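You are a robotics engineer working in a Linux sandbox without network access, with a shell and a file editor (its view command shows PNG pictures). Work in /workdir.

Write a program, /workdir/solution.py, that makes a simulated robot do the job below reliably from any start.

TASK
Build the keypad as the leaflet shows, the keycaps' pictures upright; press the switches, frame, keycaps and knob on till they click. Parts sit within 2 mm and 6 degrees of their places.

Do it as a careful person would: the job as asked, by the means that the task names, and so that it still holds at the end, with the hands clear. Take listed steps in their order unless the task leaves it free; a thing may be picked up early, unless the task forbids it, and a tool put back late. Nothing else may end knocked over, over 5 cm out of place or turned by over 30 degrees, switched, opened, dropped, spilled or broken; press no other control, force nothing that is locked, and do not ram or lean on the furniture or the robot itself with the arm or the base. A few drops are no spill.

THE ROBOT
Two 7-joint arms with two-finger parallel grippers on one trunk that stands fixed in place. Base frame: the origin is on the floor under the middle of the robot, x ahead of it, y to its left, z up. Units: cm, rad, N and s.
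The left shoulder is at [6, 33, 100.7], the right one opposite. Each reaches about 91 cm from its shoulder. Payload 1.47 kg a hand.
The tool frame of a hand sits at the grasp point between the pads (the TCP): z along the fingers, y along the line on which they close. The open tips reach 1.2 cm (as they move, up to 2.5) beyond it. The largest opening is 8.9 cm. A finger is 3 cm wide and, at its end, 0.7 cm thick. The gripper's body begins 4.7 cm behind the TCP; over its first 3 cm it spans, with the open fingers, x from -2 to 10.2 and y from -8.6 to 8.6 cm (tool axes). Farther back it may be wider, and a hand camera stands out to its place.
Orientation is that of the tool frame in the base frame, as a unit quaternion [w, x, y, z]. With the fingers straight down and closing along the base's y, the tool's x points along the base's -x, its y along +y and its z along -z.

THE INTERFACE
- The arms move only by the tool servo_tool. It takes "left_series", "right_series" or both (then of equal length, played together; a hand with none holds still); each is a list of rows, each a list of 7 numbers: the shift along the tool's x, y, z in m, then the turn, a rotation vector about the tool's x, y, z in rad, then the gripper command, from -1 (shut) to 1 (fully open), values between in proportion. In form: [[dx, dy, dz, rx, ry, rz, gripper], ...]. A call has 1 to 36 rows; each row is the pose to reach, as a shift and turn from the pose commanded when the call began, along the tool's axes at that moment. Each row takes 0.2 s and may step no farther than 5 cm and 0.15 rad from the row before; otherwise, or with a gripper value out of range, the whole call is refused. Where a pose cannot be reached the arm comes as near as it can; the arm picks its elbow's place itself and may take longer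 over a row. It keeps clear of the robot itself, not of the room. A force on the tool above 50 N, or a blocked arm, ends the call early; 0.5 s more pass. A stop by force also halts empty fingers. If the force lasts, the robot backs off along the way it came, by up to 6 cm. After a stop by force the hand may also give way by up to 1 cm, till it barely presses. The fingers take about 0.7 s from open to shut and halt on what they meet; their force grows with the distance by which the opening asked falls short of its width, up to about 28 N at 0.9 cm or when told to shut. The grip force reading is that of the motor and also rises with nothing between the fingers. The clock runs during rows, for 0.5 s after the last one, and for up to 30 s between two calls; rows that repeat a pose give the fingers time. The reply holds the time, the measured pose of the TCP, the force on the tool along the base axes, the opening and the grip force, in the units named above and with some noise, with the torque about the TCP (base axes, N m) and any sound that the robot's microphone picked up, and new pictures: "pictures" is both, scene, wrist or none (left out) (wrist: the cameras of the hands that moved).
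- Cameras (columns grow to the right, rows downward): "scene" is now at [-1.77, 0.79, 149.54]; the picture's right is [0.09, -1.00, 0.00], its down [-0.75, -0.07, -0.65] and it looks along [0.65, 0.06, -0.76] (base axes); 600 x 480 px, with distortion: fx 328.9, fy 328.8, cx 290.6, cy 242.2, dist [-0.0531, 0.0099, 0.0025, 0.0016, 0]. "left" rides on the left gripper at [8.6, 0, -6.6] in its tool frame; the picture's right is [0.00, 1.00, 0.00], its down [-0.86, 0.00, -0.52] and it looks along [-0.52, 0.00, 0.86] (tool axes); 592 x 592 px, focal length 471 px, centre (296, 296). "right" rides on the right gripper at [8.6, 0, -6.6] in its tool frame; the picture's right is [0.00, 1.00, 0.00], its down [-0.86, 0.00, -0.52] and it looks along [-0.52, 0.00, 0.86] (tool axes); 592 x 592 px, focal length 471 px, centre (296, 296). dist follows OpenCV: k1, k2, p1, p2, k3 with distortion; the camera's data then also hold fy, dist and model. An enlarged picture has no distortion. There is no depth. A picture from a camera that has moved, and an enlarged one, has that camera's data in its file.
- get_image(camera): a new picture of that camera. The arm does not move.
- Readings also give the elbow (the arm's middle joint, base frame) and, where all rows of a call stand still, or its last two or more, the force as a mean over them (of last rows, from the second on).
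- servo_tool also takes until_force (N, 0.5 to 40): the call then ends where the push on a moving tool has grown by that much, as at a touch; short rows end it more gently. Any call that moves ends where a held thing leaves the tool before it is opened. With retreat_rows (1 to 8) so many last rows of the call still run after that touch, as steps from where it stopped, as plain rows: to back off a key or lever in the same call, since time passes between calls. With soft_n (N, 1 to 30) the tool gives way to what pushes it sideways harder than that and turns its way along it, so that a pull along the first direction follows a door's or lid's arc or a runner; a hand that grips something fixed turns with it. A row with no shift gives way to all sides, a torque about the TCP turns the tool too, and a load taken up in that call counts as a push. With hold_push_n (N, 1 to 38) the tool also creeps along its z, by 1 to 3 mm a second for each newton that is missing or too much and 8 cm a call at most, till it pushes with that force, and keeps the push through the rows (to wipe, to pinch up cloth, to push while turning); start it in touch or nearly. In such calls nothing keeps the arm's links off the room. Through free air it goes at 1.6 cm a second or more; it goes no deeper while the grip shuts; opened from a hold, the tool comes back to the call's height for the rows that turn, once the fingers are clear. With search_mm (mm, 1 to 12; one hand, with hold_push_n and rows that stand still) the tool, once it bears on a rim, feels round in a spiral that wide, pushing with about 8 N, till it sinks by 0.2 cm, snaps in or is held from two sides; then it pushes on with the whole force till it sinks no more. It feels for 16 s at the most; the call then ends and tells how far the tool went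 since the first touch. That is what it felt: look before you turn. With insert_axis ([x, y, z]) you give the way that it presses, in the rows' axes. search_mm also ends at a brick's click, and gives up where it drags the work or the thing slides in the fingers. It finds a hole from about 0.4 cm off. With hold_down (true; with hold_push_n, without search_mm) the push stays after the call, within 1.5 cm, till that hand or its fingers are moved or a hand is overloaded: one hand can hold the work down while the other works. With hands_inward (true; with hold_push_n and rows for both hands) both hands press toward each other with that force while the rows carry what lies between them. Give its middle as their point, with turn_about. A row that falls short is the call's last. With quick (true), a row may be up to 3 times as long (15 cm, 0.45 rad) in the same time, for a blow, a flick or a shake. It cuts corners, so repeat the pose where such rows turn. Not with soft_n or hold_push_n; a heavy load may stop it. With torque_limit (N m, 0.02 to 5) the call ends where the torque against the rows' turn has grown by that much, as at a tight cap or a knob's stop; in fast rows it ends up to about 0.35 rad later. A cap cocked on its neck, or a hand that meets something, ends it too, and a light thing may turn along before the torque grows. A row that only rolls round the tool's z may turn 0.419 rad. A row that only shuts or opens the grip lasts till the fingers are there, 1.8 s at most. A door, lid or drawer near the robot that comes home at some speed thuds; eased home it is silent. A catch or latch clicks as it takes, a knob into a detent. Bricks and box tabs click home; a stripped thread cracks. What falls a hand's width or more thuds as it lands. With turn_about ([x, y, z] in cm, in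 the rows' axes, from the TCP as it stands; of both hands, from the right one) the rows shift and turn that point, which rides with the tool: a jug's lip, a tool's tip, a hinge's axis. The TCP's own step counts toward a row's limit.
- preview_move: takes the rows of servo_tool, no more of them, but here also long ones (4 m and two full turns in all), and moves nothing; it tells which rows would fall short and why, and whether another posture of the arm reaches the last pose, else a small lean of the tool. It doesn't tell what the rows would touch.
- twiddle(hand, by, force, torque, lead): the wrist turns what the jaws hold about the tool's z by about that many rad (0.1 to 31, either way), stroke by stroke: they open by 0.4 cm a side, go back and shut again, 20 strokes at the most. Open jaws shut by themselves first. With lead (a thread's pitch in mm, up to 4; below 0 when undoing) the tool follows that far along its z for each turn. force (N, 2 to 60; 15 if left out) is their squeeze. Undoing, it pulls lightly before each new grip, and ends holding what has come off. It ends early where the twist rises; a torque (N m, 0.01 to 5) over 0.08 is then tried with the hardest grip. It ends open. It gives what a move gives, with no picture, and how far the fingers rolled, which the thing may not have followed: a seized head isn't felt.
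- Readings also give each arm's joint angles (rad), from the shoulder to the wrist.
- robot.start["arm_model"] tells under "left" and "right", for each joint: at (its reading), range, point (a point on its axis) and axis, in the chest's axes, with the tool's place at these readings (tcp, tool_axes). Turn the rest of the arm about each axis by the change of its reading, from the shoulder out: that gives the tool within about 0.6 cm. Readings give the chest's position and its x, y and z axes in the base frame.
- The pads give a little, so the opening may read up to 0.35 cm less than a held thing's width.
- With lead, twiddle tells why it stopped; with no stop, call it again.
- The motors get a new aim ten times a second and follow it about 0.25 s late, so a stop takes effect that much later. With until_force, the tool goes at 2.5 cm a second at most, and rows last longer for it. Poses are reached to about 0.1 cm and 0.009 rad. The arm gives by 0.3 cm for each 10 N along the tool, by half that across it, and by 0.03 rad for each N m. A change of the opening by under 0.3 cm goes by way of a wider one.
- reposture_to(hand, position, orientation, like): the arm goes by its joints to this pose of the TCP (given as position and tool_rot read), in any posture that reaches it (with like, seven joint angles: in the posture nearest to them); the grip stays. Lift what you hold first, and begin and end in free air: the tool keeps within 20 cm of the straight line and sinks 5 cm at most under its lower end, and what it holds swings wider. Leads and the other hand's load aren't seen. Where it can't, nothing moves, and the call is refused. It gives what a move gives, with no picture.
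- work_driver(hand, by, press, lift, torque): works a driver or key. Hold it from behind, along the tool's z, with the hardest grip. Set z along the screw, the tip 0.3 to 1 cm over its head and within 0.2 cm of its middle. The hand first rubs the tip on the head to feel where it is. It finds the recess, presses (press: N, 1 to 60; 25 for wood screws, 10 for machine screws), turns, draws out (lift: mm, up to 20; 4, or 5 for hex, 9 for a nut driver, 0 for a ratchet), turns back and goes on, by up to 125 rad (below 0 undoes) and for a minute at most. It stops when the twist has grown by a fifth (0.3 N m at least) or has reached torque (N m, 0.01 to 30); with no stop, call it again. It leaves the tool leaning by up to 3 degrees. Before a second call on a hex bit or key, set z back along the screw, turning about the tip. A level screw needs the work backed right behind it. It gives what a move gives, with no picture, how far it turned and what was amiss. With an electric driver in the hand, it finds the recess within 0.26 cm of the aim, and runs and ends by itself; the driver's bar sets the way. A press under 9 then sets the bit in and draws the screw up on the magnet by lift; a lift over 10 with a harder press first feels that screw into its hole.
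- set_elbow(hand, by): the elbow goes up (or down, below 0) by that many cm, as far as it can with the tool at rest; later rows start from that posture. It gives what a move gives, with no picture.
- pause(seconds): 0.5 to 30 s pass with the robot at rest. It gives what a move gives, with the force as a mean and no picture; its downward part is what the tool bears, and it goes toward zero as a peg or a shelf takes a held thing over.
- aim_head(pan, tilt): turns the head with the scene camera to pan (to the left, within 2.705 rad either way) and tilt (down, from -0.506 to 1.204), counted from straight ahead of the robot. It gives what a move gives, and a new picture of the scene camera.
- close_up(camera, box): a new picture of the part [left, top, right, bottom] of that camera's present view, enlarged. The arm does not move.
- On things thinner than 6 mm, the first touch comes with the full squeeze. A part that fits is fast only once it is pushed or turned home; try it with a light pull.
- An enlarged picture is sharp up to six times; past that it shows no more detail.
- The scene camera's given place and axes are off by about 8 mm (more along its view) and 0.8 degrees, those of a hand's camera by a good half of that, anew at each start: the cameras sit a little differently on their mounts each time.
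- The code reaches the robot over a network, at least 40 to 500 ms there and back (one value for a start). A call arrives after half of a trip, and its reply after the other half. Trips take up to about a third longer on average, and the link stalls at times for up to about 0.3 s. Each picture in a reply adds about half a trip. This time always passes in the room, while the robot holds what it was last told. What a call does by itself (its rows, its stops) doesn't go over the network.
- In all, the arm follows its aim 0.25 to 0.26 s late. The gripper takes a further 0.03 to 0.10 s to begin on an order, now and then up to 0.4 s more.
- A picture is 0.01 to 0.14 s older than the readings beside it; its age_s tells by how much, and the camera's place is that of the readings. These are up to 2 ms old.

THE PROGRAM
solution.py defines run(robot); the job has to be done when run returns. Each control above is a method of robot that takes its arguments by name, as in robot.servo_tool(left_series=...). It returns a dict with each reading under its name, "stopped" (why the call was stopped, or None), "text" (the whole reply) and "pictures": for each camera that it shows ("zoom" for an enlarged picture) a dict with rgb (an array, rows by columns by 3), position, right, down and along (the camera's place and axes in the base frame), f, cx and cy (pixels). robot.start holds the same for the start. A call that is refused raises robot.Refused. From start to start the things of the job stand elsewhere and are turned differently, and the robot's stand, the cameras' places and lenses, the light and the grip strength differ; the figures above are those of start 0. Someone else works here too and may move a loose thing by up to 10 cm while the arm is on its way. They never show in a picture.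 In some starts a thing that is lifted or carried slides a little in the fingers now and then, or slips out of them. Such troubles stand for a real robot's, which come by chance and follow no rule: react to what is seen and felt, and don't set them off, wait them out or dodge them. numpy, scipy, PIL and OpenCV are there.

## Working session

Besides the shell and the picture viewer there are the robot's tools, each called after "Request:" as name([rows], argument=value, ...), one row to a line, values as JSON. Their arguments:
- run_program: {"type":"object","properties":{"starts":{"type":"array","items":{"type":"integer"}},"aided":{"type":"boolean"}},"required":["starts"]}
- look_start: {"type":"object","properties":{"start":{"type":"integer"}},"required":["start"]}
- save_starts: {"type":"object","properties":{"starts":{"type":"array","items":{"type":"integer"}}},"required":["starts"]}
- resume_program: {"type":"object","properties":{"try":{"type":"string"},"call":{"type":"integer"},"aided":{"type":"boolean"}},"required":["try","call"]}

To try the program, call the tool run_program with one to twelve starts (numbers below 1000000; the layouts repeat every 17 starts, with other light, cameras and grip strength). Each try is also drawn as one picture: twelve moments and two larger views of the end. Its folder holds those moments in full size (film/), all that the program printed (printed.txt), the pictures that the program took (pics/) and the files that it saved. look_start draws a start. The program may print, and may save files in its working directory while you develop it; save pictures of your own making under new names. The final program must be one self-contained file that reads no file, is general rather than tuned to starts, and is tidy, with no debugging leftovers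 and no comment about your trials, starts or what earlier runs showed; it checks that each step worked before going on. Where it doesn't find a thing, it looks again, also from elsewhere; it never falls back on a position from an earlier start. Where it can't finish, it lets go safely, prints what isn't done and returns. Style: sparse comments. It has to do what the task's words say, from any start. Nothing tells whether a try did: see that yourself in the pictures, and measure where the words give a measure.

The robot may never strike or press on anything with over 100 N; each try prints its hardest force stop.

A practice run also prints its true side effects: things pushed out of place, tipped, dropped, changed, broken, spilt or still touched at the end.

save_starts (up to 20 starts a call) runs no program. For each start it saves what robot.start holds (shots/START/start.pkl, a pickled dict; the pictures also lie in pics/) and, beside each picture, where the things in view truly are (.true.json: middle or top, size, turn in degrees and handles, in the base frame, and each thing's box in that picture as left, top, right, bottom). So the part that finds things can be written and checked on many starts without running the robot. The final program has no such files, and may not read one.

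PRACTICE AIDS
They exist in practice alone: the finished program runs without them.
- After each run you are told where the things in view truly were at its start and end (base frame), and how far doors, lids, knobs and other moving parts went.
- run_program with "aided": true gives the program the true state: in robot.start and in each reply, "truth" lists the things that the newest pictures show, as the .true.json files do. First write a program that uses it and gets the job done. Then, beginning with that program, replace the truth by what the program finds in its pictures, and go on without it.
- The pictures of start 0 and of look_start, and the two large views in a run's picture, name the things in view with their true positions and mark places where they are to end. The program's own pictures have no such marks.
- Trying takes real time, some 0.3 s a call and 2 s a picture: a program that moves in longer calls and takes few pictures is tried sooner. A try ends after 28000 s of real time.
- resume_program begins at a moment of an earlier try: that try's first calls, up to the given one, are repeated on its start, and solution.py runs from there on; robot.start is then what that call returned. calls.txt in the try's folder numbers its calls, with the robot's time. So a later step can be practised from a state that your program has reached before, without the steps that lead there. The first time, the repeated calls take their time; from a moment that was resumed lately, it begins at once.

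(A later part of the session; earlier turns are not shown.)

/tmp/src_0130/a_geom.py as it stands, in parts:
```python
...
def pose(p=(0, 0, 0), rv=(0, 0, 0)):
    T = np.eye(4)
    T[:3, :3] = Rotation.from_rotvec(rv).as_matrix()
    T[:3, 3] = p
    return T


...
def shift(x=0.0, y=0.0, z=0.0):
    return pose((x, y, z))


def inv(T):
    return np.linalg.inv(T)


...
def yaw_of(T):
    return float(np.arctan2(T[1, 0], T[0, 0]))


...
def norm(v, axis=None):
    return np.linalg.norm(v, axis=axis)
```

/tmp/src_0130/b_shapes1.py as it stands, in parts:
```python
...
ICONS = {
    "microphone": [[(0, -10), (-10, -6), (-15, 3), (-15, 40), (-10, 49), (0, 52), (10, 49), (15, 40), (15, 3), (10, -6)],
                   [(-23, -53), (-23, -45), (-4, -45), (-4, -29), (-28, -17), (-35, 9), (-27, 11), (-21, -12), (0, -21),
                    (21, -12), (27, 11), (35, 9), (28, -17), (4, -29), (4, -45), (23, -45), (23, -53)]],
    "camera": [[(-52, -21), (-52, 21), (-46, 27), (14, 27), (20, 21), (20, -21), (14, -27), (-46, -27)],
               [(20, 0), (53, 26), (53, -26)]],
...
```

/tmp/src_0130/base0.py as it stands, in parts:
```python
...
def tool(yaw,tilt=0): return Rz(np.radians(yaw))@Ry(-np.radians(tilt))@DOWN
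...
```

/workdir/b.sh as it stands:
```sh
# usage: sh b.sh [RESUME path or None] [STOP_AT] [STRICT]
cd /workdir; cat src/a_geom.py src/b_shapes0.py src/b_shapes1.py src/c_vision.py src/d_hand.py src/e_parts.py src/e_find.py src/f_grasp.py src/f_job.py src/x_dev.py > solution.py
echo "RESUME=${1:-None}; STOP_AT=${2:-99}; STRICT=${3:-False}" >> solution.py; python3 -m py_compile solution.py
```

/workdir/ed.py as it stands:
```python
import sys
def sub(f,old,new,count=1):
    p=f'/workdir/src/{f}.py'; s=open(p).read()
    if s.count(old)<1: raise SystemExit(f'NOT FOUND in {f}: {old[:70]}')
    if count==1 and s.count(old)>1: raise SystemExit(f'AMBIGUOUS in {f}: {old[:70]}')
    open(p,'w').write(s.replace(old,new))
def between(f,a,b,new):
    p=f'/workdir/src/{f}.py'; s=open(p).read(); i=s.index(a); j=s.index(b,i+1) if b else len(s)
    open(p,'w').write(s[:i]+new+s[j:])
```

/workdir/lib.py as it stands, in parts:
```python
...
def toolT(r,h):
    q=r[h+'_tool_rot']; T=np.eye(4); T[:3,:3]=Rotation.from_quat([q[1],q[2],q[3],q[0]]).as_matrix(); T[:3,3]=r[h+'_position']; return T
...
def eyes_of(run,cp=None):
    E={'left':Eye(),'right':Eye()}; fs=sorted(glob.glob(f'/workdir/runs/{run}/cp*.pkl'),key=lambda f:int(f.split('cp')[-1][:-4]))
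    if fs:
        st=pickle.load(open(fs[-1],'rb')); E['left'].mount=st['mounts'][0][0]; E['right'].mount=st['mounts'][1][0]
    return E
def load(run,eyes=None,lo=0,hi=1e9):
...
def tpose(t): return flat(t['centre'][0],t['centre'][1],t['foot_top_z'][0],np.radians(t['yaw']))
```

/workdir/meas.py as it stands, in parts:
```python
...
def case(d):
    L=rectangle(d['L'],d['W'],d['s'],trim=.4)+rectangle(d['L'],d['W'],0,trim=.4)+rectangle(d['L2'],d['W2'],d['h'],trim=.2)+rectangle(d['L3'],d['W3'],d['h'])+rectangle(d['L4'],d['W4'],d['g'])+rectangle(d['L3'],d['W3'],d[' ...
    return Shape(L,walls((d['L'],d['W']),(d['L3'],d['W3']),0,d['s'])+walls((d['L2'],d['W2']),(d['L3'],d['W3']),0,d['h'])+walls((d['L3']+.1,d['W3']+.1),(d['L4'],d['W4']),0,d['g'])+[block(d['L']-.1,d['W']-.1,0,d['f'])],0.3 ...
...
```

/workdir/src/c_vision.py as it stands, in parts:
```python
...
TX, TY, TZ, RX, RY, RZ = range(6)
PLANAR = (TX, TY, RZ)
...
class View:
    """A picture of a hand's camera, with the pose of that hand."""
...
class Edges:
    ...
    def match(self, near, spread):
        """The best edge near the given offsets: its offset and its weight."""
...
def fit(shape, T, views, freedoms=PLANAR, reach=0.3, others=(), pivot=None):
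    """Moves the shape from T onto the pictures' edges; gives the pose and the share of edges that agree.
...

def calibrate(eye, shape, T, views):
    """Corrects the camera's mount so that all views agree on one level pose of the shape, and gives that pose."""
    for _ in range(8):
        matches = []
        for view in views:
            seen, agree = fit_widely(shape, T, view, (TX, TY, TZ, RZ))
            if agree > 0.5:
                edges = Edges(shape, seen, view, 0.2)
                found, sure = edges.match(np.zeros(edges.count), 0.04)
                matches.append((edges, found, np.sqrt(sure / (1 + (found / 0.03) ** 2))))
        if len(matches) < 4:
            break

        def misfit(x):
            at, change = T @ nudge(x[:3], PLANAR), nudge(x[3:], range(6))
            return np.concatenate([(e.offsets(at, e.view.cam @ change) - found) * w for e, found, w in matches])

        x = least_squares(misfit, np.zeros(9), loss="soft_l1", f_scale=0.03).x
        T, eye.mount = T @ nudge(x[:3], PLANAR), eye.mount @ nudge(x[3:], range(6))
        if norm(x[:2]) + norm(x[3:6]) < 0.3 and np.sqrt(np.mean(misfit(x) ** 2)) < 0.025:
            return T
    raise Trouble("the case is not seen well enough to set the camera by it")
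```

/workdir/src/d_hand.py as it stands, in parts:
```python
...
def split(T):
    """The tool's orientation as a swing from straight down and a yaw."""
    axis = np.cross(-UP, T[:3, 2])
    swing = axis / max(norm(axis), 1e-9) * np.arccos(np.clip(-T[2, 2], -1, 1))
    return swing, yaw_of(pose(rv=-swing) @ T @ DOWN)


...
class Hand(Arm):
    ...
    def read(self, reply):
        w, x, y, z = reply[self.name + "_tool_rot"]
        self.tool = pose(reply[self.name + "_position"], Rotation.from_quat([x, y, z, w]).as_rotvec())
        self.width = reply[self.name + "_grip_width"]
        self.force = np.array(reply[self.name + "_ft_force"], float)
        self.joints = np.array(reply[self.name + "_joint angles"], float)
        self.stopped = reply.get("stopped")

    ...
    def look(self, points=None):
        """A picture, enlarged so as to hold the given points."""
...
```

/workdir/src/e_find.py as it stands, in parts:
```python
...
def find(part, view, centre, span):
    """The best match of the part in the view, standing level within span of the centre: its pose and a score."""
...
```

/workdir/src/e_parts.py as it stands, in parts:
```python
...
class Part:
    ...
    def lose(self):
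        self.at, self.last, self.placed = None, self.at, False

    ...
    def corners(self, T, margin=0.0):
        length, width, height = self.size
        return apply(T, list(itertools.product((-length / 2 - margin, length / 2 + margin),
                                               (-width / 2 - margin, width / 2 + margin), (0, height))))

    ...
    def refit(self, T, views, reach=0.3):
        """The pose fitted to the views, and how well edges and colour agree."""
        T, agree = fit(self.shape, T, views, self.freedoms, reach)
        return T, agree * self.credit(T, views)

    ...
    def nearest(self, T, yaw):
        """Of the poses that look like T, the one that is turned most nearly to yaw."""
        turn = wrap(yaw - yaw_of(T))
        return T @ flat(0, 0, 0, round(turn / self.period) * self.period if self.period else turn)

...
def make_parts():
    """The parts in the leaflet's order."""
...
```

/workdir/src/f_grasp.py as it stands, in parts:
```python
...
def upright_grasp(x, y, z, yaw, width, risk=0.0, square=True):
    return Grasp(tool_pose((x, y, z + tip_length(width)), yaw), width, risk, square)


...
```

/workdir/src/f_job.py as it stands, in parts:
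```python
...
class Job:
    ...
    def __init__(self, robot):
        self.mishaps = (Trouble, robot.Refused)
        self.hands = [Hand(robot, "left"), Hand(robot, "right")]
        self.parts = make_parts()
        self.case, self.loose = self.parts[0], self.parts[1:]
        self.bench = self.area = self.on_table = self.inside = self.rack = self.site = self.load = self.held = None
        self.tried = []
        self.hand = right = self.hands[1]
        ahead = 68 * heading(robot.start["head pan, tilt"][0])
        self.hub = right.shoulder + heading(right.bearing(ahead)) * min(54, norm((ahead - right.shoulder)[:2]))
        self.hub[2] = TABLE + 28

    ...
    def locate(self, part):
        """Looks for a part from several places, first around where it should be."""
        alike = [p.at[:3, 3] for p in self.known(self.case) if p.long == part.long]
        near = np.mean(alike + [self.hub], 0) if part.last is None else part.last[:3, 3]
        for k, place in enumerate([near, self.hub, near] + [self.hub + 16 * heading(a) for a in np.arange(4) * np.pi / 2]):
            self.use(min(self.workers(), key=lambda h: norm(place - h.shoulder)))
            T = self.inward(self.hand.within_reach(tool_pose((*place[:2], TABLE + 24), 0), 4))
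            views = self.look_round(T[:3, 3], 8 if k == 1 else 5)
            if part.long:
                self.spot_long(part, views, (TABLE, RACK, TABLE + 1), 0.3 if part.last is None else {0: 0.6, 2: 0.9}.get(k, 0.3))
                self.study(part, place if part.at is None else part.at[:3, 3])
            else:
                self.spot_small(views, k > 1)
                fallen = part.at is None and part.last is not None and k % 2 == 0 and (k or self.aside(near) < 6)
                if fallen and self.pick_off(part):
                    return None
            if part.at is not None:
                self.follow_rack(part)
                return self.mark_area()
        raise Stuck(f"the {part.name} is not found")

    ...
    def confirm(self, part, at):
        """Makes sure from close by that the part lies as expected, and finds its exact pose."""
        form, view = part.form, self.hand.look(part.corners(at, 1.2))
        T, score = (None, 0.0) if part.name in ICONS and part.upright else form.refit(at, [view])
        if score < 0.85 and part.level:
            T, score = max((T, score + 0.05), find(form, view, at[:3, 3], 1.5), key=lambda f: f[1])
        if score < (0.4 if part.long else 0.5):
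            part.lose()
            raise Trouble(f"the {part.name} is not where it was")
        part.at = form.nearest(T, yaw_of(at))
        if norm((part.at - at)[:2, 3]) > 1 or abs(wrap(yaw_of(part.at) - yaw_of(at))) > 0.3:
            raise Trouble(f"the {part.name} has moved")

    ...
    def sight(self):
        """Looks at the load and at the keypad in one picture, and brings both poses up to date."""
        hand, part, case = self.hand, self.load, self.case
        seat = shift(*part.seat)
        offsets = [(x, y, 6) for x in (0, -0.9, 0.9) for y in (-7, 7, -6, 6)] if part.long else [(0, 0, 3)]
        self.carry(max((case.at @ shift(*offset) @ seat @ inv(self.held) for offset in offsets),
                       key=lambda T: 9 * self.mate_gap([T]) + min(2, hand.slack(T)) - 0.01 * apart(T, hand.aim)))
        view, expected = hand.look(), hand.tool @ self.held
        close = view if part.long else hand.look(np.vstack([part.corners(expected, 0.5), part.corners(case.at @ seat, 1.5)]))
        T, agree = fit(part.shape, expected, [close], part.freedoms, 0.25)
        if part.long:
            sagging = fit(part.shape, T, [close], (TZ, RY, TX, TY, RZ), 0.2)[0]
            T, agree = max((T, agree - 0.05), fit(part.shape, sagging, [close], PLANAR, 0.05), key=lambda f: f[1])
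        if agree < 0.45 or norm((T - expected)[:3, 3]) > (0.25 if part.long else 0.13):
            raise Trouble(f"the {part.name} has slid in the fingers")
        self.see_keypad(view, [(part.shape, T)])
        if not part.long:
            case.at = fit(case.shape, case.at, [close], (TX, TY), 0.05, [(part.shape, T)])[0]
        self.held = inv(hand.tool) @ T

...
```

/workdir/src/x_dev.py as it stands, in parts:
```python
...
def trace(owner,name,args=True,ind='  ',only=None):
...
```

View /workdir/v/a.png

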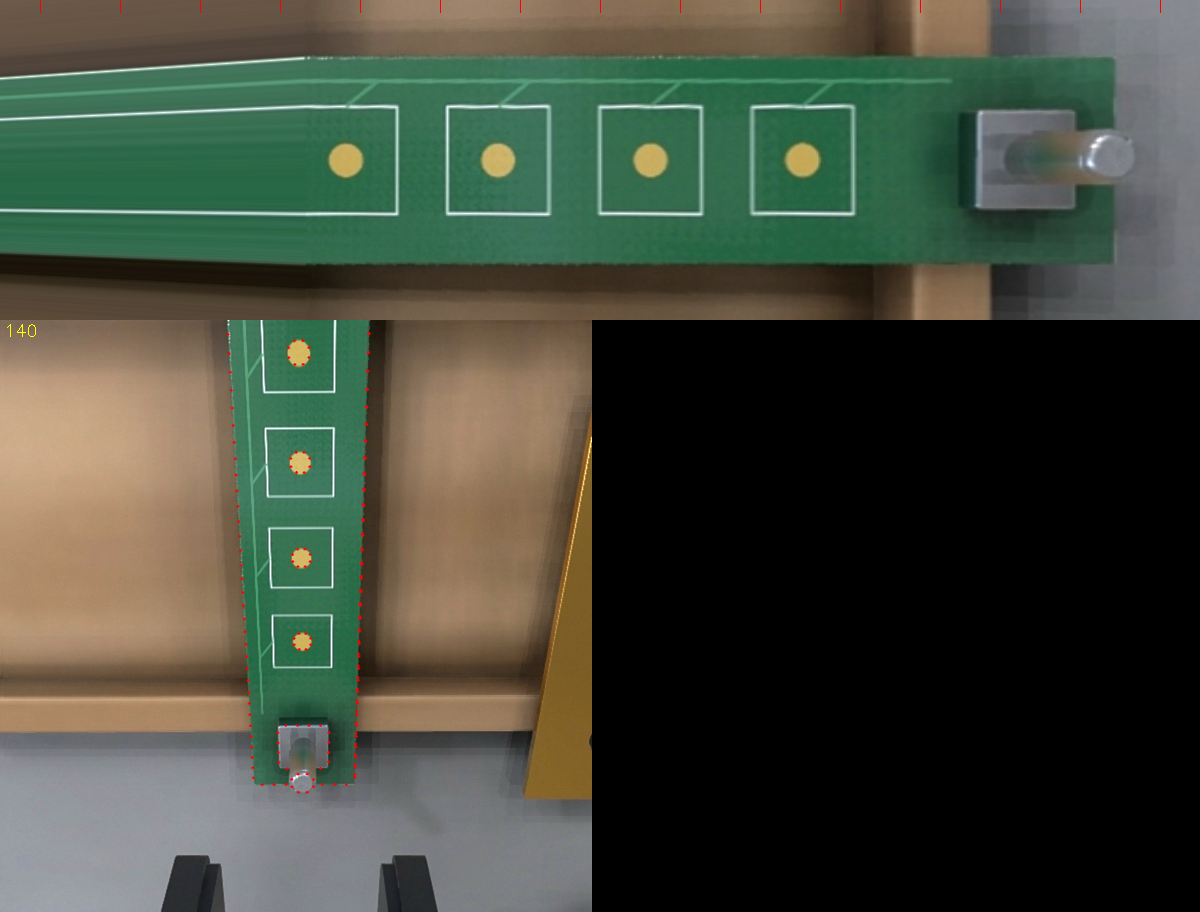

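```bash
cd /workdir; cat > /tmp/st.py <<'E'
import re,glob,collections
S=collections.defaultdict(list); C=collections.defaultdict(list)
for f in sorted(glob.glob('runs/030_*/trace.txt')+glob.glob('runs/029_*/trace.txt')+glob.glob('runs/025_*/trace.txt')):
    L=open(f).read().split('\n')
    for i,l in enumerate(L):
        m=re.match(r'  take (\d+) (\w+) ',l)
        if m and 'TROUBLE' not in l and L[i+1].startswith('    fit sight'):
            a=[float(x.split()[-1]) for x in L[i+1:i+4] if x.startswith('    fit sight')]
            S[m[2]].append(round(max(a[0],a[-1]) if m[2] in('pad','board','plate','frame') else a[0],2))
        m=re.match(r'  confirm (\d+) (\w+) ',l)
        if m and 'TROUBLE' not in l:
            a=[float(x.split(',')[-1][:-1]) for x in L[i-2:i] if x.startswith(('    refit','    find')) and f' {m[1]} ' in x]
            if a: C[m[2]].append(round(max(a),2))
for k,v in S.items(): print('sight',k,sorted(v)[:22],sorted(v)[len(v)//2],len(v))
for k,v in C.items(): print('confirm',k,sorted(v)[:22],sorted(v)[len(v)//2],len(v))
E
python3 /tmp/st.py
```

```text
sight pad [0.66, 0.67, 0.68, 0.72, 0.74, 0.75, 0.77, 0.8, 0.81, 0.83, 0.83, 0.83, 0.83, 0.83, 0.83, 0.83, 0.85, 0.85, 0.86, 0.86, 0.86, 0.88] 0.85 35
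sight board [0.58, 0.77, 0.86, 0.89, 0.94, 0.94, 0.95, 0.95, 0.96, 0.96, 0.96, 0.96, 0.96, 0.96, 0.96, 0.96, 0.96, 0.97, 0.97, 0.97, 0.97, 0.97] 0.97 34
sight plate [0.47, 0.67, 0.69, 0.69, 0.69, 0.69, 0.69, 0.72, 0.73, 0.74, 0.75, 0.75, 0.75, 0.76, 0.77, 0.78, 0.78, 0.79, 0.81, 0.81, 0.83, 0.85] 0.78 30
sight switch [0.64, 0.66, 0.66, 0.66, 0.68, 0.7, 0.7, 0.7, 0.71, 0.71, 0.77, 0.77, 0.8, 0.82, 0.84, 0.85, 0.86, 0.87, 0.87, 0.87, 0.88, 0.88] 0.95 148
sight frame [0.31, 0.32, 0.49, 0.55, 0.62, 0.63, 0.67, 0.7, 0.71, 0.73, 0.74, 0.78, 0.79, 0.79, 0.79, 0.81, 0.81, 0.83, 0.83, 0.84, 0.84, 0.86] 0.81 32
sight microphone [0.9, 0.92, 0.93, 0.94, 0.94, 0.94, 0.94, 0.94, 0.94, 0.95, 0.95, 0.95, 0.95, 0.95, 0.95, 0.95, 0.95, 0.95, 0.96, 0.96, 0.97, 0.97] 0.95 24
sight camera [0.9, 0.91, 0.91, 0.92, 0.92, 0.92, 0.92, 0.93, 0.93, 0.93, 0.93, 0.93, 0.95, 0.95, 0.95, 0.95, 0.95, 0.95, 0.96, 0.96, 0.96, 0.96] 0.95 26
sight screen [0.79, 0.95, 0.95, 0.95, 0.96, 0.96, 0.96, 0.96, 0.96, 0.96, 0.96, 0.96, 0.96, 0.96, 0.96, 0.96, 0.97, 0.97, 0.97, 0.97, 0.97, 0.97] 0.96 26
sight chat [0.89, 0.92, 0.92, 0.92, 0.92, 0.93, 0.93, 0.94, 0.94, 0.94, 0.94, 0.94, 0.95, 0.95, 0.95, 0.95, 0.95, 0.95, 0.96, 0.97, 0.97, 0.97] 0.95 24
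sight exit [0.82, 0.88, 0.89, 0.9, 0.9, 0.91, 0.92, 0.92, 0.92, 0.92, 0.93, 0.93, 0.93, 0.94, 0.94, 0.94, 0.95, 0.95, 0.95, 0.95, 0.95, 0.96] 0.93 24
sight knob [0.87, 0.9, 0.9, 0.91, 0.93, 0.94, 0.94, 0.94, 0.94, 0.95, 0.96, 0.96, 0.96, 0.96, 0.96, 0.97, 0.97, 0.97, 0.98, 0.98, 0.98, 0.98] 0.96 24
confirm case [0.61, 0.61, 0.66, 0.71, 0.71, 0.78, 0.79, 0.84, 0.85, 0.88, 0.91, 0.92, 0.93, 0.93, 0.94, 0.94, 0.94, 0.94, 0.94, 0.94, 0.95, 0.95] 0.95 46
confirm pad [0.43, 0.84, 0.86, 0.86, 0.87, 0.88, 0.89, 0.9, 0.91, 0.91, 0.91, 0.92, 0.93, 0.93, 0.93, 0.94, 0.95, 0.95, 0.96, 0.96, 0.96, 0.96] 0.98 52
confirm board [0.67, 0.73, 0.74, 0.74, 0.75, 0.78, 0.8, 0.82, 0.88, 0.89, 0.9, 0.92, 0.95, 0.96, 0.97, 0.97, 0.97, 0.97, 0.97, 0.97, 0.97, 0.98] 0.99 66
confirm plate [0.7, 0.8, 0.84, 0.85, 0.85, 0.85, 0.86, 0.86, 0.86, 0.86, 0.86, 0.87, 0.88, 0.88, 0.88, 0.88, 0.89, 0.89, 0.89, 0.9, 0.9, 0.9] 0.92 65
confirm switch [0.58, 0.6, 0.66, 0.67, 0.78, 0.78, 0.79, 0.82, 0.82, 0.83, 0.83, 0.83, 0.86, 0.86, 0.87, 0.87, 0.87, 0.88, 0.88, 0.88, 0.88, 0.88] 0.96 236
confirm frame [0.36, 0.43, 0.54, 0.66, 0.71, 0.74, 0.74, 0.75, 0.76, 0.77, 0.77, 0.78, 0.79, 0.79, 0.8, 0.81, 0.81, 0.81, 0.81, 0.82, 0.82, 0.83] 0.89 79
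confirm microphone [0.62, 0.73, 0.79, 0.8, 0.86, 0.86, 0.88, 0.88, 0.9, 0.91, 0.91, 0.91, 0.92, 0.92, 0.92, 0.92, 0.92, 0.92, 0.92, 0.92, 0.92, 0.93] 0.93 45
confirm camera [0.73, 0.94, 0.94, 0.94, 0.95, 0.95, 0.96, 0.96, 0.96, 0.96, 0.96, 0.96, 0.96, 0.96, 0.97, 0.97, 0.97, 0.97, 0.97, 0.97, 0.97, 0.97] 0.97 50
confirm screen [0.84, 0.85, 0.85, 0.87, 0.88, 0.88, 0.89, 0.9, 0.9, 0.91, 0.92, 0.92, 0.92, 0.92, 0.92, 0.92, 0.92, 0.92, 0.93, 0.93, 0.93, 0.93] 0.92 33
confirm chat [0.94, 0.94, 0.95, 0.95, 0.95, 0.96, 0.96, 0.96, 0.96, 0.96, 0.97, 0.97, 0.97, 0.97, 0.97, 0.97, 0.97, 0.97, 0.97, 0.97, 0.97, 0.97] 0.97 34
confirm exit [0.85, 0.86, 0.89, 0.89, 0.89, 0.89, 0.9, 0.9, 0.9, 0.9, 0.91, 0.91, 0.91, 0.91, 0.91, 0.91, 0.92, 0.92, 0.92, 0.92, 0.93, 0.93] 0.91 31
confirm knob [0.82, 0.86, 0.92, 0.93, 0.94, 0.94, 0.95, 0.95, 0.96, 0.96, 0.96, 0.96, 0.96, 0.97, 0.97, 0.97, 0.97, 0.97, 0.97, 0.98, 0.98, 0.98] 0.97 34
```

```bash
cd /workdir; export OMP_NUM_THREADS=1; cat > /tmp/e1.py <<'E'
exec(open('/workdir/ed.py').read())
sub('src/c_vision.py','''def calibrate(eye,''','''def fit_along(shape, T, view):
    """Like fit, for a long shape: its sides fit wherever it lies lengthwise, so other places are tried too."""
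    best = fit(shape, T, [view], PLANAR, 0.25)
    if best[1] > 0.85:
        return best
    slid = max((fit(shape, best[0] @ shift(x), [view]) for x in np.arange(-2, 2.1, 0.5)), key=lambda f: f[1])
    return slid if slid[1] > best[1] + 0.12 else best


def calibrate(eye,''')
E
python3 /tmp/e1.py
cat > /tmp/h4.py <<'E'
exec(open('/workdir/lib.py').read())
import re,gc
parts={p.name:p for p in make_parts()}
NM={'pad':'pad','board':'circuit','plate':'plate','frame':'frame'}
def num(s): return np.array(s.split(),float)
for run in sys.argv[1:]:
    L=open(f'/workdir/runs/{run}/trace.txt').read().split('\n'); J=[]
    for i,l in enumerate(L):
        m=re.match(r'  confirm (\d+) (pad|board|plate|frame) \[(.*?)\]rv\[(.*?)\]',l)
        if m: J.append((int(m[1]),m[2],pose(num(m[3]),np.radians(num(m[4])))))
    log=pickle.load(open(f'/workdir/runs/{run}/log.pkl','rb')); eyes=eyes_of(run)
    for n,name,at in J:
        k,kw,r=log[n-1]; last=next(x[2] for x in log[n-1::-1] if 'left_position' in x[2]); h=kw['camera']; pic=list(r['pictures'].values())[0]
        v=View({**pic,'rgb':cv2.imdecode(pic['rgb'],1)},toolT(last,h),last[h+'_grip_width'],eyes[h]); p=parts[name]
        ts=[t for t in r.get('truth') or [] if NM[name] in t['name']]
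        if not ts or ts[0]['tilt']>1: continue
        T0=p.nearest(tpose(ts[0]),yaw_of(at)); out=[]
        for d in (0,-1.2,0.8):
            A=at@shift(d); T,s=p.refit(A,[v])
            if s<0.85: T,s=max((T,s+0.05),find(p,v,A[:3,3],1.5),key=lambda f:f[1])
            U,u=T,s
            if s<0.85: U,u=max((T,s),p.refit(fit_along(p.shape,T,v)[0],[v]),key=lambda f:f[1])
            out.append((norm((T-T0)[:2,3]),s,norm((U-T0)[:2,3]),u))
        if max(max(o[0],o[2]) for o in out)>0.22: print(run,n,name,' | '.join('old %.2f s%.2f new %.2f s%.2f'%o for o in out),flush=True)
    del log; gc.collect()
E
time python3 /tmp/h4.py $(ls runs | grep -E '^(030|025)_')
```

```text
025_start102 127 pad old 22.57 s0.99 new 22.57 s0.99 | old 22.57 s1.00 new 22.57 s1.00 | old 22.57 s1.00 new 22.57 s1.00Traceback (most recent call last):
  File "/tmp/e1.py", line 2, in <module>
    sub('src/c_vision.py','''def calibrate(eye,''','''def fit_along(shape, T, view):
    ~~~^^^^^^^^^^^^^^^^^^^^^^^^^^^^^^^^^^^^^^^^^^^^^^^^^^^^^^^^^^^^^^^^^^^^^^^^^^^^^
        """Like fit, for a long shape: its sides fit wherever it lies lengthwise, so other places are tried too."""
        ^^^^^^^^^^^^^^^^^^^^^^^^^^^^^^^^^^^^^^^^^^^^^^^^^^^^^^^^^^^^^^^^^^^^^^^^^^^^^^^^^^^^^^^^^^^^^^^^^^^^^^^^^^^
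    ...<6 lines>...
    
    
    def calibrate(eye,''')
    ^^^^^^^^^^^^^^^^^^^^^^
  File "<string>", line 3, in sub
FileNotFoundError: [Errno 2] No such file or directory: '/workdir/src/src/c_vision.py.py'
Traceback (most recent call last):
  File "/tmp/h4.py", line 22, in <module>
    if s<0.85: U,u=max((T,s),p.refit(fit_along(p.shape,T,v)[0],[v]),key=lambda f:f[1])
                                     ^^^^^^^^^
NameError: name 'fit_along' is not defined

real	0m6.316s
user	0m5.905s
sys	0m0.452s
```

```bash
cd /workdir; export OMP_NUM_THREADS=1; cat ed.py; sed -i "s#'src/c_vision.py'#'c_vision'#" /tmp/e1.py; python3 /tmp/e1.py; sed -i "s/if NM\[name\] in t\['name'\]\]/if NM[name] in t['name'] and 'keypad' not in t['name']]/" /tmp/h4.py; time python3 /tmp/h4.py $(ls runs | grep -E '^(030|025)_')
```

```text
import sys
def sub(f,old,new,count=1):
    p=f'/workdir/src/{f}.py'; s=open(p).read()
    if s.count(old)<1: raise SystemExit(f'NOT FOUND in {f}: {old[:70]}')
    if count==1 and s.count(old)>1: raise SystemExit(f'AMBIGUOUS in {f}: {old[:70]}')
    open(p,'w').write(s.replace(old,new))
def between(f,a,b,new):
    p=f'/workdir/src/{f}.py'; s=open(p).read(); i=s.index(a); j=s.index(b,i+1) if b else len(s)
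    open(p,'w').write(s[:i]+new+s[j:])
025_start103 182 board old 0.05 s0.99 new 0.05 s0.99 | old 0.05 s0.99 new 0.05 s0.99 | old 0.42 s0.76 new 0.05 s0.99
025_start107 191 board old 0.03 s0.98 new 0.03 s0.98 | old 0.03 s0.98 new 0.03 s0.98 | old 0.44 s0.79 new 0.03 s0.98
025_start114 180 board old 0.06 s0.99 new 0.06 s0.99 | old 0.06 s0.99 new 0.06 s0.99 | old 0.73 s0.87 new 0.73 s0.87
025_start115 125 board old 0.05 s0.97 new 0.05 s0.97 | old 0.67 s0.79 new 0.67 s0.79 | old 0.43 s0.73 new 0.05 s0.97
030_start205 173 board old 0.07 s0.97 new 0.07 s0.97 | old 0.07 s0.97 new 0.07 s0.97 | old 0.48 s0.80 new 0.07 s0.98
030_start206 179 board old 0.03 s0.99 new 0.03 s0.99 | old 0.03 s0.99 new 0.03 s0.99 | old 0.80 s0.78 new 0.03 s0.99
030_start211 163 board old 0.05 s0.99 new 0.05 s0.99 | old 0.05 s0.99 new 0.05 s0.99 | old 0.84 s0.69 new 0.05 s0.99
030_start215 142 pad old 0.04 s0.99 new 0.04 s0.99 | old 0.04 s0.99 new 0.04 s0.99 | old 0.33 s0.89 new 0.33 s0.89
030_start217 126 board old 0.03 s0.98 new 0.03 s0.98 | old 0.66 s0.84 new 0.66 s0.84 | old 0.03 s0.98 new 0.03 s0.98
030_start218 113 pad old 0.08 s0.99 new 0.08 s0.99 | old 0.08 s0.99 new 0.08 s0.99 | old 0.49 s0.85 new 0.49 s0.85
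030_start218 140 board old 0.81 s0.66 new 0.03 s0.92 | old 0.03 s0.93 new 0.03 s0.93 | old 1.95 s0.68 new 0.03 s0.93
real	2m2.252s
user	1m58.911s
sys	0m5.469s
```

```bash
cd /workdir; export OMP_NUM_THREADS=1; cat > /tmp/e1.py <<'E'
exec(open('/workdir/ed.py').read())
between('c_vision','def fit_along','def calibrate(eye,','''def fit_along(shape, T, view):
    """Like fit, for a long shape: its sides fit wherever it lies lengthwise, so other places are tried too."""
    fits = [(*fit(shape, T @ shift(x), [view], PLANAR, 0.25), x) for x in np.linspace(-2, 2, 11)]
    return max(fits, key=lambda f: f[1] + 0.05 * (abs(f[2]) < 0.1))[:2]


''')
E
python3 /tmp/e1.py; sed -i "s/if s<0.85: U,u=max((T,s),p.refit(fit_along(p.shape,T,v)\[0\],\[v\]),key=lambda f:f\[1\])/U,u=p.refit(fit_along(p.shape,T,v)[0],[v],0.1)/" /tmp/h4.py; time python3 /tmp/h4.py $(ls runs | grep -E '^(030|025|029)_')
```

```text
025_start103 182 board old 0.05 s0.99 new 0.05 s0.99 | old 0.05 s0.99 new 0.05 s0.99 | old 0.42 s0.76 new 0.05 s0.99
025_start107 191 board old 0.03 s0.98 new 0.03 s0.98 | old 0.03 s0.98 new 0.03 s0.98 | old 0.44 s0.79 new 0.03 s0.98
025_start114 180 board old 0.06 s0.99 new 0.06 s0.99 | old 0.06 s0.99 new 0.06 s0.99 | old 0.73 s0.87 new 0.73 s0.87
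025_start115 125 board old 0.05 s0.97 new 0.05 s0.97 | old 0.67 s0.79 new 0.67 s0.79 | old 0.43 s0.73 new 0.05 s0.97
029_start1 345 board old 0.05 s0.98 new 0.05 s0.98 | old 0.05 s0.98 new 0.05 s0.98 | old 1.87 s0.73 new 0.05 s0.98
029_start10 343 board old 0.05 s1.00 new 0.05 s1.00 | old 0.05 s1.00 new 0.05 s1.00 | old 0.56 s0.69 new 0.05 s1.00
029_start11 203 board old 0.08 s0.95 new 0.08 s0.97 | old 0.08 s0.96 new 0.08 s0.97 | old 0.77 s0.68 new 0.08 s0.97
029_start11 1022 frame old 0.03 s0.99 new 0.03 s0.99 | old 1.22 s0.89 new 0.03 s0.99 | old 0.03 s0.99 new 0.03 s0.99
029_start12 230 board old 0.07 s0.99 new 0.07 s0.99 | old 0.07 s0.99 new 0.07 s0.99 | old 0.39 s0.79 new 0.07 s0.99
029_start12 283 board old 0.05 s0.99 new 0.05 s0.99 | old 0.05 s0.99 new 0.05 s0.99 | old 0.92 s0.69 new 0.05 s0.99
029_start12 1001 frame old 0.05 s0.73 new 0.05 s0.73 | old 0.05 s0.78 new 0.05 s0.73 | old 1.26 s0.65 new 0.05 s0.73
029_start13 433 board old 0.06 s0.97 new 0.06 s0.97 | old 0.06 s0.97 new 0.06 s0.97 | old 0.62 s0.86 new 0.62 s0.86
029_start14 220 board old 0.07 s0.95 new 0.07 s0.95 | old 0.07 s0.95 new 0.07 s0.95 | old 1.98 s0.66 new 0.07 s0.95
029_start14 276 board old 0.06 s0.98 new 0.06 s0.98 | old 0.06 s0.98 new 0.06 s0.98 | old 0.46 s0.76 new 0.06 s0.98
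029_start4 383 board old 0.05 s0.98 new 0.05 s0.98 | old 0.05 s0.98 new 0.05 s0.98 | old 0.49 s0.67 new 0.05 s0.98
029_start7 175 board old 0.06 s0.98 new 0.06 s0.98 | old 0.70 s0.75 new 0.70 s0.75 | old 0.41 s0.69 new 0.06 s0.98
029_start7 211 board old 0.09 s1.00 new 0.09 s1.00 | old 0.09 s1.00 new 0.09 s1.00 | old 0.65 s0.76 new 0.09 s1.00
029_start7 240 board old 0.09 s1.00 new 0.09 s1.00 | old 0.09 s1.00 new 0.09 s1.00 | old 0.73 s0.78 new 0.09 s1.00
030_start205 173 board old 0.07 s0.97 new 0.07 s0.98 | old 0.07 s0.97 new 0.07 s0.98 | old 0.48 s0.80 new 0.07 s0.98
030_start206 179 board old 0.03 s0.99 new 0.03 s0.99 | old 0.03 s0.99 new 0.03 s0.99 | old 0.80 s0.78 new 0.03 s0.99
030_start211 163 board old 0.05 s0.99 new 0.05 s0.99 | old 0.05 s0.99 new 0.05 s0.99 | old 0.84 s0.69 new 0.05 s0.99
030_start215 142 pad old 0.04 s0.99 new 0.04 s1.00 | old 0.04 s0.99 new 0.04 s1.00 | old 0.33 s0.89 new 0.04 s1.00
030_start217 126 board old 0.03 s0.98 new 0.03 s0.98 | old 0.66 s0.84 new 0.66 s0.84 | old 0.03 s0.98 new 0.03 s0.98
030_start218 113 pad old 0.08 s0.99 new 0.07 s0.99 | old 0.08 s0.99 new 0.07 s0.99 | old 0.49 s0.85 new 0.07 s0.98
030_start218 140 board old 0.81 s0.66 new 0.03 s0.92 | old 0.03 s0.93 new 0.03 s0.93 | old 1.95 s0.68 new 0.03 s0.92
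real	7m32.008s
user	7m28.724s
sys	0m10.380s
```

```bash
cd /workdir; export OMP_NUM_THREADS=1; cat > /tmp/h5.py <<'E'
exec(open('/workdir/lib.py').read())
import re,gc
parts={p.name:p for p in make_parts()}
for run in sys.argv[1:]:
    L=open(f'/workdir/runs/{run}/trace.txt').read().split('\n'); J=[]
    for i,l in enumerate(L):
        m=re.match(r'  take (\d+) (pad|board|plate|frame) ',l)
        if m and 'TROUBLE' not in l and L[i+1].startswith('    fit sight'): J.append((int(m[1]),m[2]))
    log=pickle.load(open(f'/workdir/runs/{run}/log.pkl','rb')); eyes=eyes_of(run); out=[]
    for n,name in J:
        while not log[n-1][2].get('pictures'): n+=1
        k,kw,r=log[n-1]; last=next(x[2] for x in log[n-1::-1] if 'left_position' in x[2]); h=kw['camera']; pic=list(r['pictures'].values())[0]
        v=View({**pic,'rgb':cv2.imdecode(pic['rgb'],1)},toolT(last,h),last[h+'_grip_width'],eyes[h]); p=parts[name]; x,z,w=p.grip
        Es=[v.tool@inv(upright_grasp(x,0,z,yaw,w).tool) for yaw in ((0,np.pi) if name=='plate' else (0,))]
        E=max(Es,key=lambda E:fit(p.shape,E,[v],PLANAR,0.25)[1]); T,a=fit(p.shape,E,[v],PLANAR,0.25)
        F=[fit(p.shape,E@shift(x),[v],PLANAR,0.25) for x in np.linspace(-2,2,11)]
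        F=[((inv(T)@U)[0,3],b) for U,b in F if abs((inv(T)@U)[0,3])>0.2]; d,b=max(F,key=lambda f:f[1])
        out.append(f'{name} {a:.2f} {b-a:+.2f}@{d:.1f}')
    print(run,' | '.join(out),flush=True); del log; gc.collect()
E
time python3 /tmp/h5.py $(ls runs | grep -E '^(030|025|029)_')
```

```text
025_start102 pad 0.83 -0.17@0.2 | board 0.98 -0.08@-1.9 | plate 0.76 -0.16@1.9 | frame 0.88 -0.17@-1.3
025_start103 pad 0.82 -0.31@-1.2 | board 0.89 -0.09@-1.9 | plate 0.82 -0.34@-1.9 | frame 0.76 -0.21@-1.3
025_start104 pad 0.99 -0.98@1.5 | board 0.97 -0.07@-1.9 | plate 0.77 -0.29@1.4 | frame 0.73 -0.12@-2.2
025_start105 pad 0.88 -0.59@1.6 | board 0.98 -0.09@-1.9 | plate 0.88 -0.32@-1.9 | frame 0.79 -0.14@-1.3
025_start106 pad 0.84 -0.25@-0.4 | board 0.74 +0.02@-1.9 | plate 0.62 -0.05@-2.0 | frame 0.66 -0.06@-1.4
025_start107 pad 0.82 -0.70@-0.4 | board 0.91 -0.05@-1.9
025_start108 pad 0.83 -0.69@0.8 | board 0.96 -0.07@-1.9 | plate 0.60 -0.12@-1.9 | frame 0.75 -0.14@1.5
025_start109 pad 0.83 -0.24@-0.4 | board 0.97 -0.08@-1.9 | plate 0.69 -0.20@-1.9 | frame 0.66 -0.07@0.3
025_start110 pad 0.85 -0.25@-0.4 | board 0.96 -0.06@-1.9 | plate 0.79 -0.29@-1.9 | frame 0.63 -0.16@-1.4 | frame 0.82 -0.27@1.5
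025_start111 pad 0.85 -0.31@1.9 | board 0.97 -0.10@-1.9 | plate 0.66 -0.19@-0.5 | frame 0.65 -0.14@-1.2
025_start114 pad 0.66 -0.65@-1.8 | board 0.84 +0.02@-1.9 | plate 0.51 -0.08@-1.8 | frame 0.73 -0.15@1.5
025_start115 pad 0.83 -0.51@-2.0 | board 0.96 -0.13@-1.9
029_start1 pad 0.77 +0.06@0.2 | board 0.97 -0.08@-1.9 | plate 0.53 -0.16@-2.0
029_start10 pad 0.93 -0.50@-2.2
029_start11 pad 0.89 -0.30@-1.4 | board 0.91 -0.02@-1.9 | plate 0.59 -0.12@0.2 | frame 0.85 -0.18@-2.1
029_start12 pad 0.89 -0.82@-0.3 | board 0.98 -0.10@-1.9 | plate 0.44 -0.07@-2.0 | frame 0.65 +0.00@-1.2 | frame 0.43 -0.03@0.3
029_start13 pad 0.71 -0.55@-0.7 | board 0.97 -0.08@-1.9 | plate 0.59 -0.22@1.8 | frame 0.87 -0.24@0.2
029_start14 pad 0.74 -0.44@0.7 | board 0.96 -0.10@-1.9
029_start15 
029_start16 pad 0.43 -0.43@-0.8 | board 0.93 -0.12@-1.9 | plate 0.52 -0.03@1.9 | frame 0.68 -0.12@-1.2
029_start2 pad 0.55 -0.55@-0.9 | board 0.96 -0.03@-1.9 | plate 0.56 -0.09@-2.0
029_start3 pad 0.67 -0.66@-1.9 | board 0.83 -0.03@-1.9
029_start4 pad 0.52 -0.09@-1.4 | board 0.87 -0.07@-1.9 | plate 0.43 -0.03@1.8 | frame 0.28 -0.06@-1.3 | frame 0.31 -0.08@-1.3
029_start7 pad 0.66 -0.19@-0.9 | board 0.94 -0.06@-1.9 | plate 0.51 +0.02@1.6 | frame 0.75 -0.14@-1.3
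030_start205 pad 0.82 -0.79@-0.5 | board 0.96 -0.10@-1.9 | plate 0.44 -0.06@-1.8 | frame 0.67 -0.12@0.2
030_start206 pad 0.99 -0.60@-1.7 | board 0.98 -0.11@-1.9 | plate 0.80 -0.30@-1.5 | frame 0.87 -0.24@-1.2
030_start207 pad 0.67 -0.64@-1.3 | board 0.97 -0.09@-1.9 | plate 0.59 -0.15@-1.9 | frame 0.70 -0.10@-1.3
030_start208 pad 0.89 -0.37@-1.7 | board 0.95 -0.12@-1.9 | plate 0.52 -0.08@-2.0 | frame 0.78 -0.12@-1.2
030_start211 pad 0.67 -0.07@-1.1 | board 0.89 -0.02@-1.9 | plate 0.77 -0.24@1.9 | frame 0.76 -0.13@-1.3
030_start213 pad 0.83 -0.27@1.0 | board 0.94 -0.09@-1.9 | plate 0.44 -0.04@2.0 | frame 0.82 -0.23@-1.2
030_start214 pad 0.82 -0.52@-0.4 | board 0.98 -0.10@-1.9 | plate 0.86 -0.36@0.5 | frame 0.67 -0.07@-1.2
030_start215 pad 0.71 -0.28@2.1 | board 0.97 -0.09@-1.9 | plate 0.74 -0.20@1.9 | frame 0.47 -0.04@-0.7 | frame 0.72 -0.12@-1.3
030_start217 pad 0.69 -0.25@1.1 | board 0.95 -0.07@-1.9 | plate 0.73 -0.21@-2.0 | frame 0.57 -0.03@-1.2
030_start218 pad 0.67 -0.09@1.1 | board 0.56 +0.36@-0.8 | plate 0.54 -0.07@1.9 | frame 0.71 -0.06@-1.2
030_start219 pad 0.80 -0.74@-0.4 | board 0.79 -0.05@-1.9 | plate 0.63 -0.26@1.9 | frame 0.64 -0.15@1.0
030_start220 pad 0.83 -0.17@0.3 | board 0.98 -0.10@-1.9 | plate 0.90 -0.31@-1.9 | frame 0.77 -0.12@-1.3
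real	1m2.548s
user	1m0.551s
sys	0m2.604s
```

```bash
cd /workdir; export OMP_NUM_THREADS=1; cat > /tmp/e1.py <<'E'
exec(open('/workdir/ed.py').read())
sub('c_vision','f[1] + 0.05 * (abs(f[2]) < 0.1)','f[1] + 0.08 * (abs(f[2]) < 0.1)')
sub('f_job','''        T, score = (None, 0.0) if part.name in ICONS and part.upright else form.refit(at, [view])
''','''        start = fit_along(part.shape, at, view)[0] if part.long else at
        T, score = (None, 0.0) if part.name in ICONS and part.upright else form.refit(start, [view])
''')
sub('f_job','''        T, agree = fit(part.shape, expected, [close], part.freedoms, 0.25)
        if part.long:
            sagging = fit(part.shape, T, [close], (TZ, RY, TX, TY, RZ), 0.2)[0]
            T, agree = max((T, agree - 0.05), fit(part.shape, sagging, [close], PLANAR, 0.05), key=lambda f: f[1])
''','''        if part.long:
            T, agree = fit_along(part.shape, expected, view)
            sagging = fit(part.shape, T, [view], (TZ, RY, TX, TY, RZ), 0.2)[0]
            T, agree = max((T, agree - 0.05), fit(part.shape, sagging, [view], PLANAR, 0.05), key=lambda f: f[1])
        else:
            close = hand.look(np.vstack([part.corners(expected, 0.5), part.corners(case.at @ seat, 1.5)]))
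            T, agree = fit(part.shape, expected, [close], part.freedoms, 0.25)
''')
sub('f_job','''        close = view if part.long else hand.look(np.vstack([part.corners(expected, 0.5), part.corners(case.at @ seat, 1.5)]))
''','')
sub('f_job','self.mishaps = (Trouble, robot.Refused)','self.mishaps = (Trouble, robot.Refused, ValueError)')
sub('e_parts','self.at, self.last, self.placed = None, self.at, False','self.at, self.last, self.placed = None, self.last if self.at is None else self.at, False')
E
python3 /tmp/e1.py; sed -n 1,30p runs/030_start206/trace.txt | cut -c1-330; grep -n -B3 -A12 "met something" runs/030_start207/trace.txt | cut -c1-200
```

```text
      # 1 reposture_to ELBOW [4.57, -35.24, 130.26]
      # 2 reposture_to ELBOW [4.57, -35.24, 130.26]
      # 3 reposture_to ELBOW [4.57, -35.24, 130.26]
    find 24 case [58.08 10.31 72.  ] 32 -> ([57.65 12.75 72.  ]rv[  0.    0.  176.5],0.803)
      # 26 servo_tool right hand out of reach, approached as far as the arm can: row 1 (row 1: joint 7 at its end (1 is at the shoulder); short by 0.7 cm and 0.017 rad)
      # 27 servo_tool right hand out of reach, approached as far as the arm can: row 1 (row 1: joint 7 at its end (1 is at the shoulder); short by 0.7 cm and 0.0 rad)
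  set_camera 27 TROUBLE the right hand did not arrive (None)
    find 47 case [54.76 14.21 72.  ] 32 -> ([56.5  12.76 72.  ]rv[  0.    0.  176.5],0.743)
    find 47 case [57.24  4.22 72.  ] 32 -> ([57.83 12.77 72.  ]rv[  0.    0.  176.5],0.727)
    find 47 case [52.34 -4.77 72.  ] 32 -> ([58.05 12.79 72.  ]rv[  0.    0.  176.5],0.840)
  set_camera 66 -> .
    find 66 pad [39.37 19.56 73.8 ] 32 -> ([54.04 24.29 73.8 ]rv[ 0.   0.  90.1],0.938)
    find 66 board [39.37 19.56 73.8 ] 32 -> ([61.06 24.31 73.8 ]rv[  0.    0.  -89.9],0.984)
    find 66 plate [39.37 19.56 73.8 ] 32 -> ([41.17 50.46 73.8 ]rv[  0.    0.  179.7],0.324)
    find 66 plate [32.99 15.55 73.8 ] 32 -> ([46.28  8.07 73.8 ]rv[ 0.   0.  89.7],0.289)
    find 66 plate [29.39  5.99 73.8 ] 32 -> ([46.4   1.08 73.8 ]rv[ -0.   -0.  -90.3],0.224)
    find 66 plate [33.24 -3.45 73.8 ] 32 -> ([46.23  2.13 73.8 ]rv[ -0.   -0.  -90.2],0.235)
    find 66 plate [42.58 -7.85 73.8 ] 32 -> ([45.64  3.83 73.8 ]rv[ -0.   -0.  -90.2],0.184)
    find 66 plate [52.34 -4.77 73.8 ] 32 -> ([40.61  7.46 73.8 ]rv[  0.    0.  179.7],0.278)
    find 66 plate [57.24  4.22 73.8 ] 32 -> ([68.78 19.13 73.8 ]rv[  0.    0.  171.2],0.358)
    find 66 plate [54.76 14.21 73.8 ] 32 -> ([68.6  24.41 73.8 ]rv[  0.    0.  -89.8],0.901)
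    find 66 frame [39.37 19.56 73.8 ] 32 -> ([56.84 11.69 73.8 ]rv[  0.    0.  176.7],0.380)
    find 66 frame [32.99 15.55 73.8 ] 32 -> ([40.57 30.68 73.8 ]rv[ 0.   0.  -0.3],0.422)
    find 66 frame [29.39  5.99 73.8 ] 32 -> ([40.68 18.63 73.8 ]rv[  0.    0.  179.7],0.433)
    find 66 frame [33.24 -3.45 73.8 ] 32 -> ([29.72 -4.65 73.8 ]rv[ 0.   0.  -0.1],0.359)
    find 66 frame [42.58 -7.85 73.8 ] 32 -> ([55.09 11.18 73.8 ]rv[ 0.   0.  -1.1],0.205)
    find 66 frame [52.34 -4.77 73.8 ] 32 -> ([56.64 12.26 73.8 ]rv[  0.    0.  176.7],0.391)
    find 66 frame [57.24  4.22 73.8 ] 32 -> ([57.37 11.92 73.8 ]rv[  0.    0.  176.6],0.393)
    find 66 frame [54.76 14.21 73.8 ] 32 -> ([77.4  24.41 73.8 ]rv[ 0.   0.  90.1],0.993)
    recognise 68 -> (switch,switch,[51.93  1.36 72.  ]rv[ 0.   0.  72.8],0.958)
241-== cp 484 t 1000.6 install microphone105
242-    refit 489 -> ([ 67.45 -44.49  72.  ]rv[  0.    0.  -11.6],0.936)
243-  confirm 489 microphone [ 67.56 -44.59  72.  ]rv[  0.    0.  -12.2] -> None
244:  take 491 TROUBLE the fingers met something beside the microphone
245-== cp 494 t 1020.5 g microphone105
246-    recognise 509 -> (None,None,None,0.000)
247-    recognise 510 -> (None,None,None,0.000)
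248-    recognise 511 -> (None,None,None,0.000)
249-    recognise 513 -> (None,None,None,0.000)
250-    recognise 514 -> (None,None,None,0.000)
251-    recognise 515 -> (None,None,None,0.000)
252-    recognise 516 -> (None,None,None,0.000)
253-    recognise 517 -> (None,None,None,0.000)
254-    recognise 518 -> (None,None,None,0.000)
255-    recognise 519 -> (None,None,None,0.000)
256-    recognise 522 -> (microphone,microphone105,[ 67.44 -44.48  72.  ]rv[  0.    0.  -11.9],0.780)
```

```bash
cd /workdir; export OMP_NUM_THREADS=1; python3 - <<'E'
import pickle,numpy as np
np.set_printoptions(precision=2,suppress=True,linewidth=200)
L=pickle.load(open('runs/030_start206/log.pkl','rb'))
for n in range(7,31):
    k,kw,r=L[n-1]
    if 'right_position' in r: print(n,k,len(kw.get('right_series',[])),r['right_position'],np.array(r['right_joint angles']))
print(L[0][2].keys())
L=pickle.load(open('runs/030_start207/log.pkl','rb'))
for n in range(487,494):
    k,kw,r=L[n-1]
    if 'right_position' in r: print(n,k,len(kw.get('right_series',[])),kw.get('until_force'),r['right_position'],r['right_ft_force'],r['stopped'],np.array(r['right_joint angles']))
st=pickle.load(open('runs/030_start207/cp484.pkl','rb')); print(st['start']['arm_model']['right']['range'])
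E
```

```text
7 reposture_to 0 [46.03, 3.24, 100.02] [ 1.74  0.53 -1.27  1.64  0.51  1.37  2.94]
8 servo_tool 3 [46.08, 3.11, 99.98] [ 1.76  0.52 -1.29  1.66  0.52  1.35  2.98]
10 reposture_to 0 [46.17, 3.11, 100.06] [ 1.81  0.76 -1.52  1.63  0.77  1.49  2.84]
11 reposture_to 0 [46.01, 3.25, 99.98] [ 1.67  0.43 -1.14  1.66  0.4   1.32 -2.47]
13 servo_tool 9 [46.19, 3.17, 100.0] [ 1.75  0.53 -1.29  1.65  0.52  1.36 -1.79]
15 servo_tool 9 [46.08, 3.18, 100.0] [ 1.79  0.65 -1.42  1.64  0.65  1.42 -1.13]
17 servo_tool 9 [46.06, 3.17, 100.03] [ 1.81  0.76 -1.52  1.63  0.76  1.49 -0.45]
19 servo_tool 9 [46.11, 3.16, 100.0] [ 1.8   0.89 -1.62  1.61  0.89  1.58  0.23]
21 servo_tool 9 [46.01, 3.23, 100.01] [ 1.79  0.98 -1.7   1.6   0.98  1.66  0.94]
23 servo_tool 7 [46.07, 3.17, 100.11] [ 1.77  1.05 -1.75  1.59  1.04  1.71  1.46]
25 servo_tool 13 [59.69, 12.02, 82.93] [ 1.15  1.46 -1.59  0.82  1.51  1.66  3.06]
26 servo_tool 4 [59.7, 12.01, 82.95] [ 1.15  1.46 -1.59  0.82  1.51  1.66  3.06]
27 servo_tool 3 [59.79, 12.01, 82.53] [ 1.16  1.47 -1.59  0.84  1.51  1.65  3.06]
28 servo_tool 3 [59.82, 12.14, 82.99] [ 1.15  1.48 -1.65  0.82  1.56  1.68  3.06]
29 servo_tool 10 [43.3, 6.18, 100.05] [ 1.76  1.3  -1.95  1.56  1.29  1.95  2.62]
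dict_keys(['stopped', 'text', 'time_s', 'left_position', 'left_tool_rot', 'left_ft_force', 'left_ft_torque', 'left_grip_width', 'left_grip_force', 'left_joint angles', 'left_elbow', 'right_position', 'right_tool_rot', 'right_ft_force', 'right_ft_torque', 'right_grip_width', 'right_grip_force', 'right_joint angles', 'right_elbow', 'chest position', 'chest axes', 'head pan, tilt', 'truth', 'pictures'])
487 servo_tool 5 None [63.12, -45.95, 82.97] [1.3, 0.7, 0.4] None [ 0.43  0.98 -1.03  1.39  0.77  1.42 -0.42]
488 servo_tool 6 None [68.96, -45.01, 78.9] [-0.2, 0.0, 0.5] None [ 0.25  1.19 -0.94  0.99  0.83  1.5  -0.3 ]
490 servo_tool 4 None [68.9, -44.77, 76.55] [-0.2, 0.3, 0.3] None [ 0.25  1.22 -0.92  1.01  0.83  1.46 -0.31]
491 servo_tool 9 4 [68.99, -44.83, 75.54] [-0.9, 0.7, 0.7] stopped in row 6 (right hand): the force on the tool changed by as much as was asked; the commanded pose now lies on the row's line, as far along as the tool got [ 0.25  1.23 -0.91  1.01  0.83  1.44 -0.32]
492 servo_tool 4 None [68.92, -44.83, 75.51] [-0.3, 0.0, 0.4] None [ 0.25  1.23 -0.91  1.01  0.83  1.44 -0.32]
493 servo_tool 4 None [68.92, -44.82, 76.12] [-0.7, 0.0, 1.1] None [ 0.25  1.22 -0.91  1.01  0.83  1.45 -0.32]
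[[-3.05433, 3.05433], [-2.02458, 2.05949], [-3.05433, 3.05433], [-0.05236, 3.15905], [-3.05433, 3.05433], [-1.65806, 3.10669], [-3.05433, 3.05433]]
```

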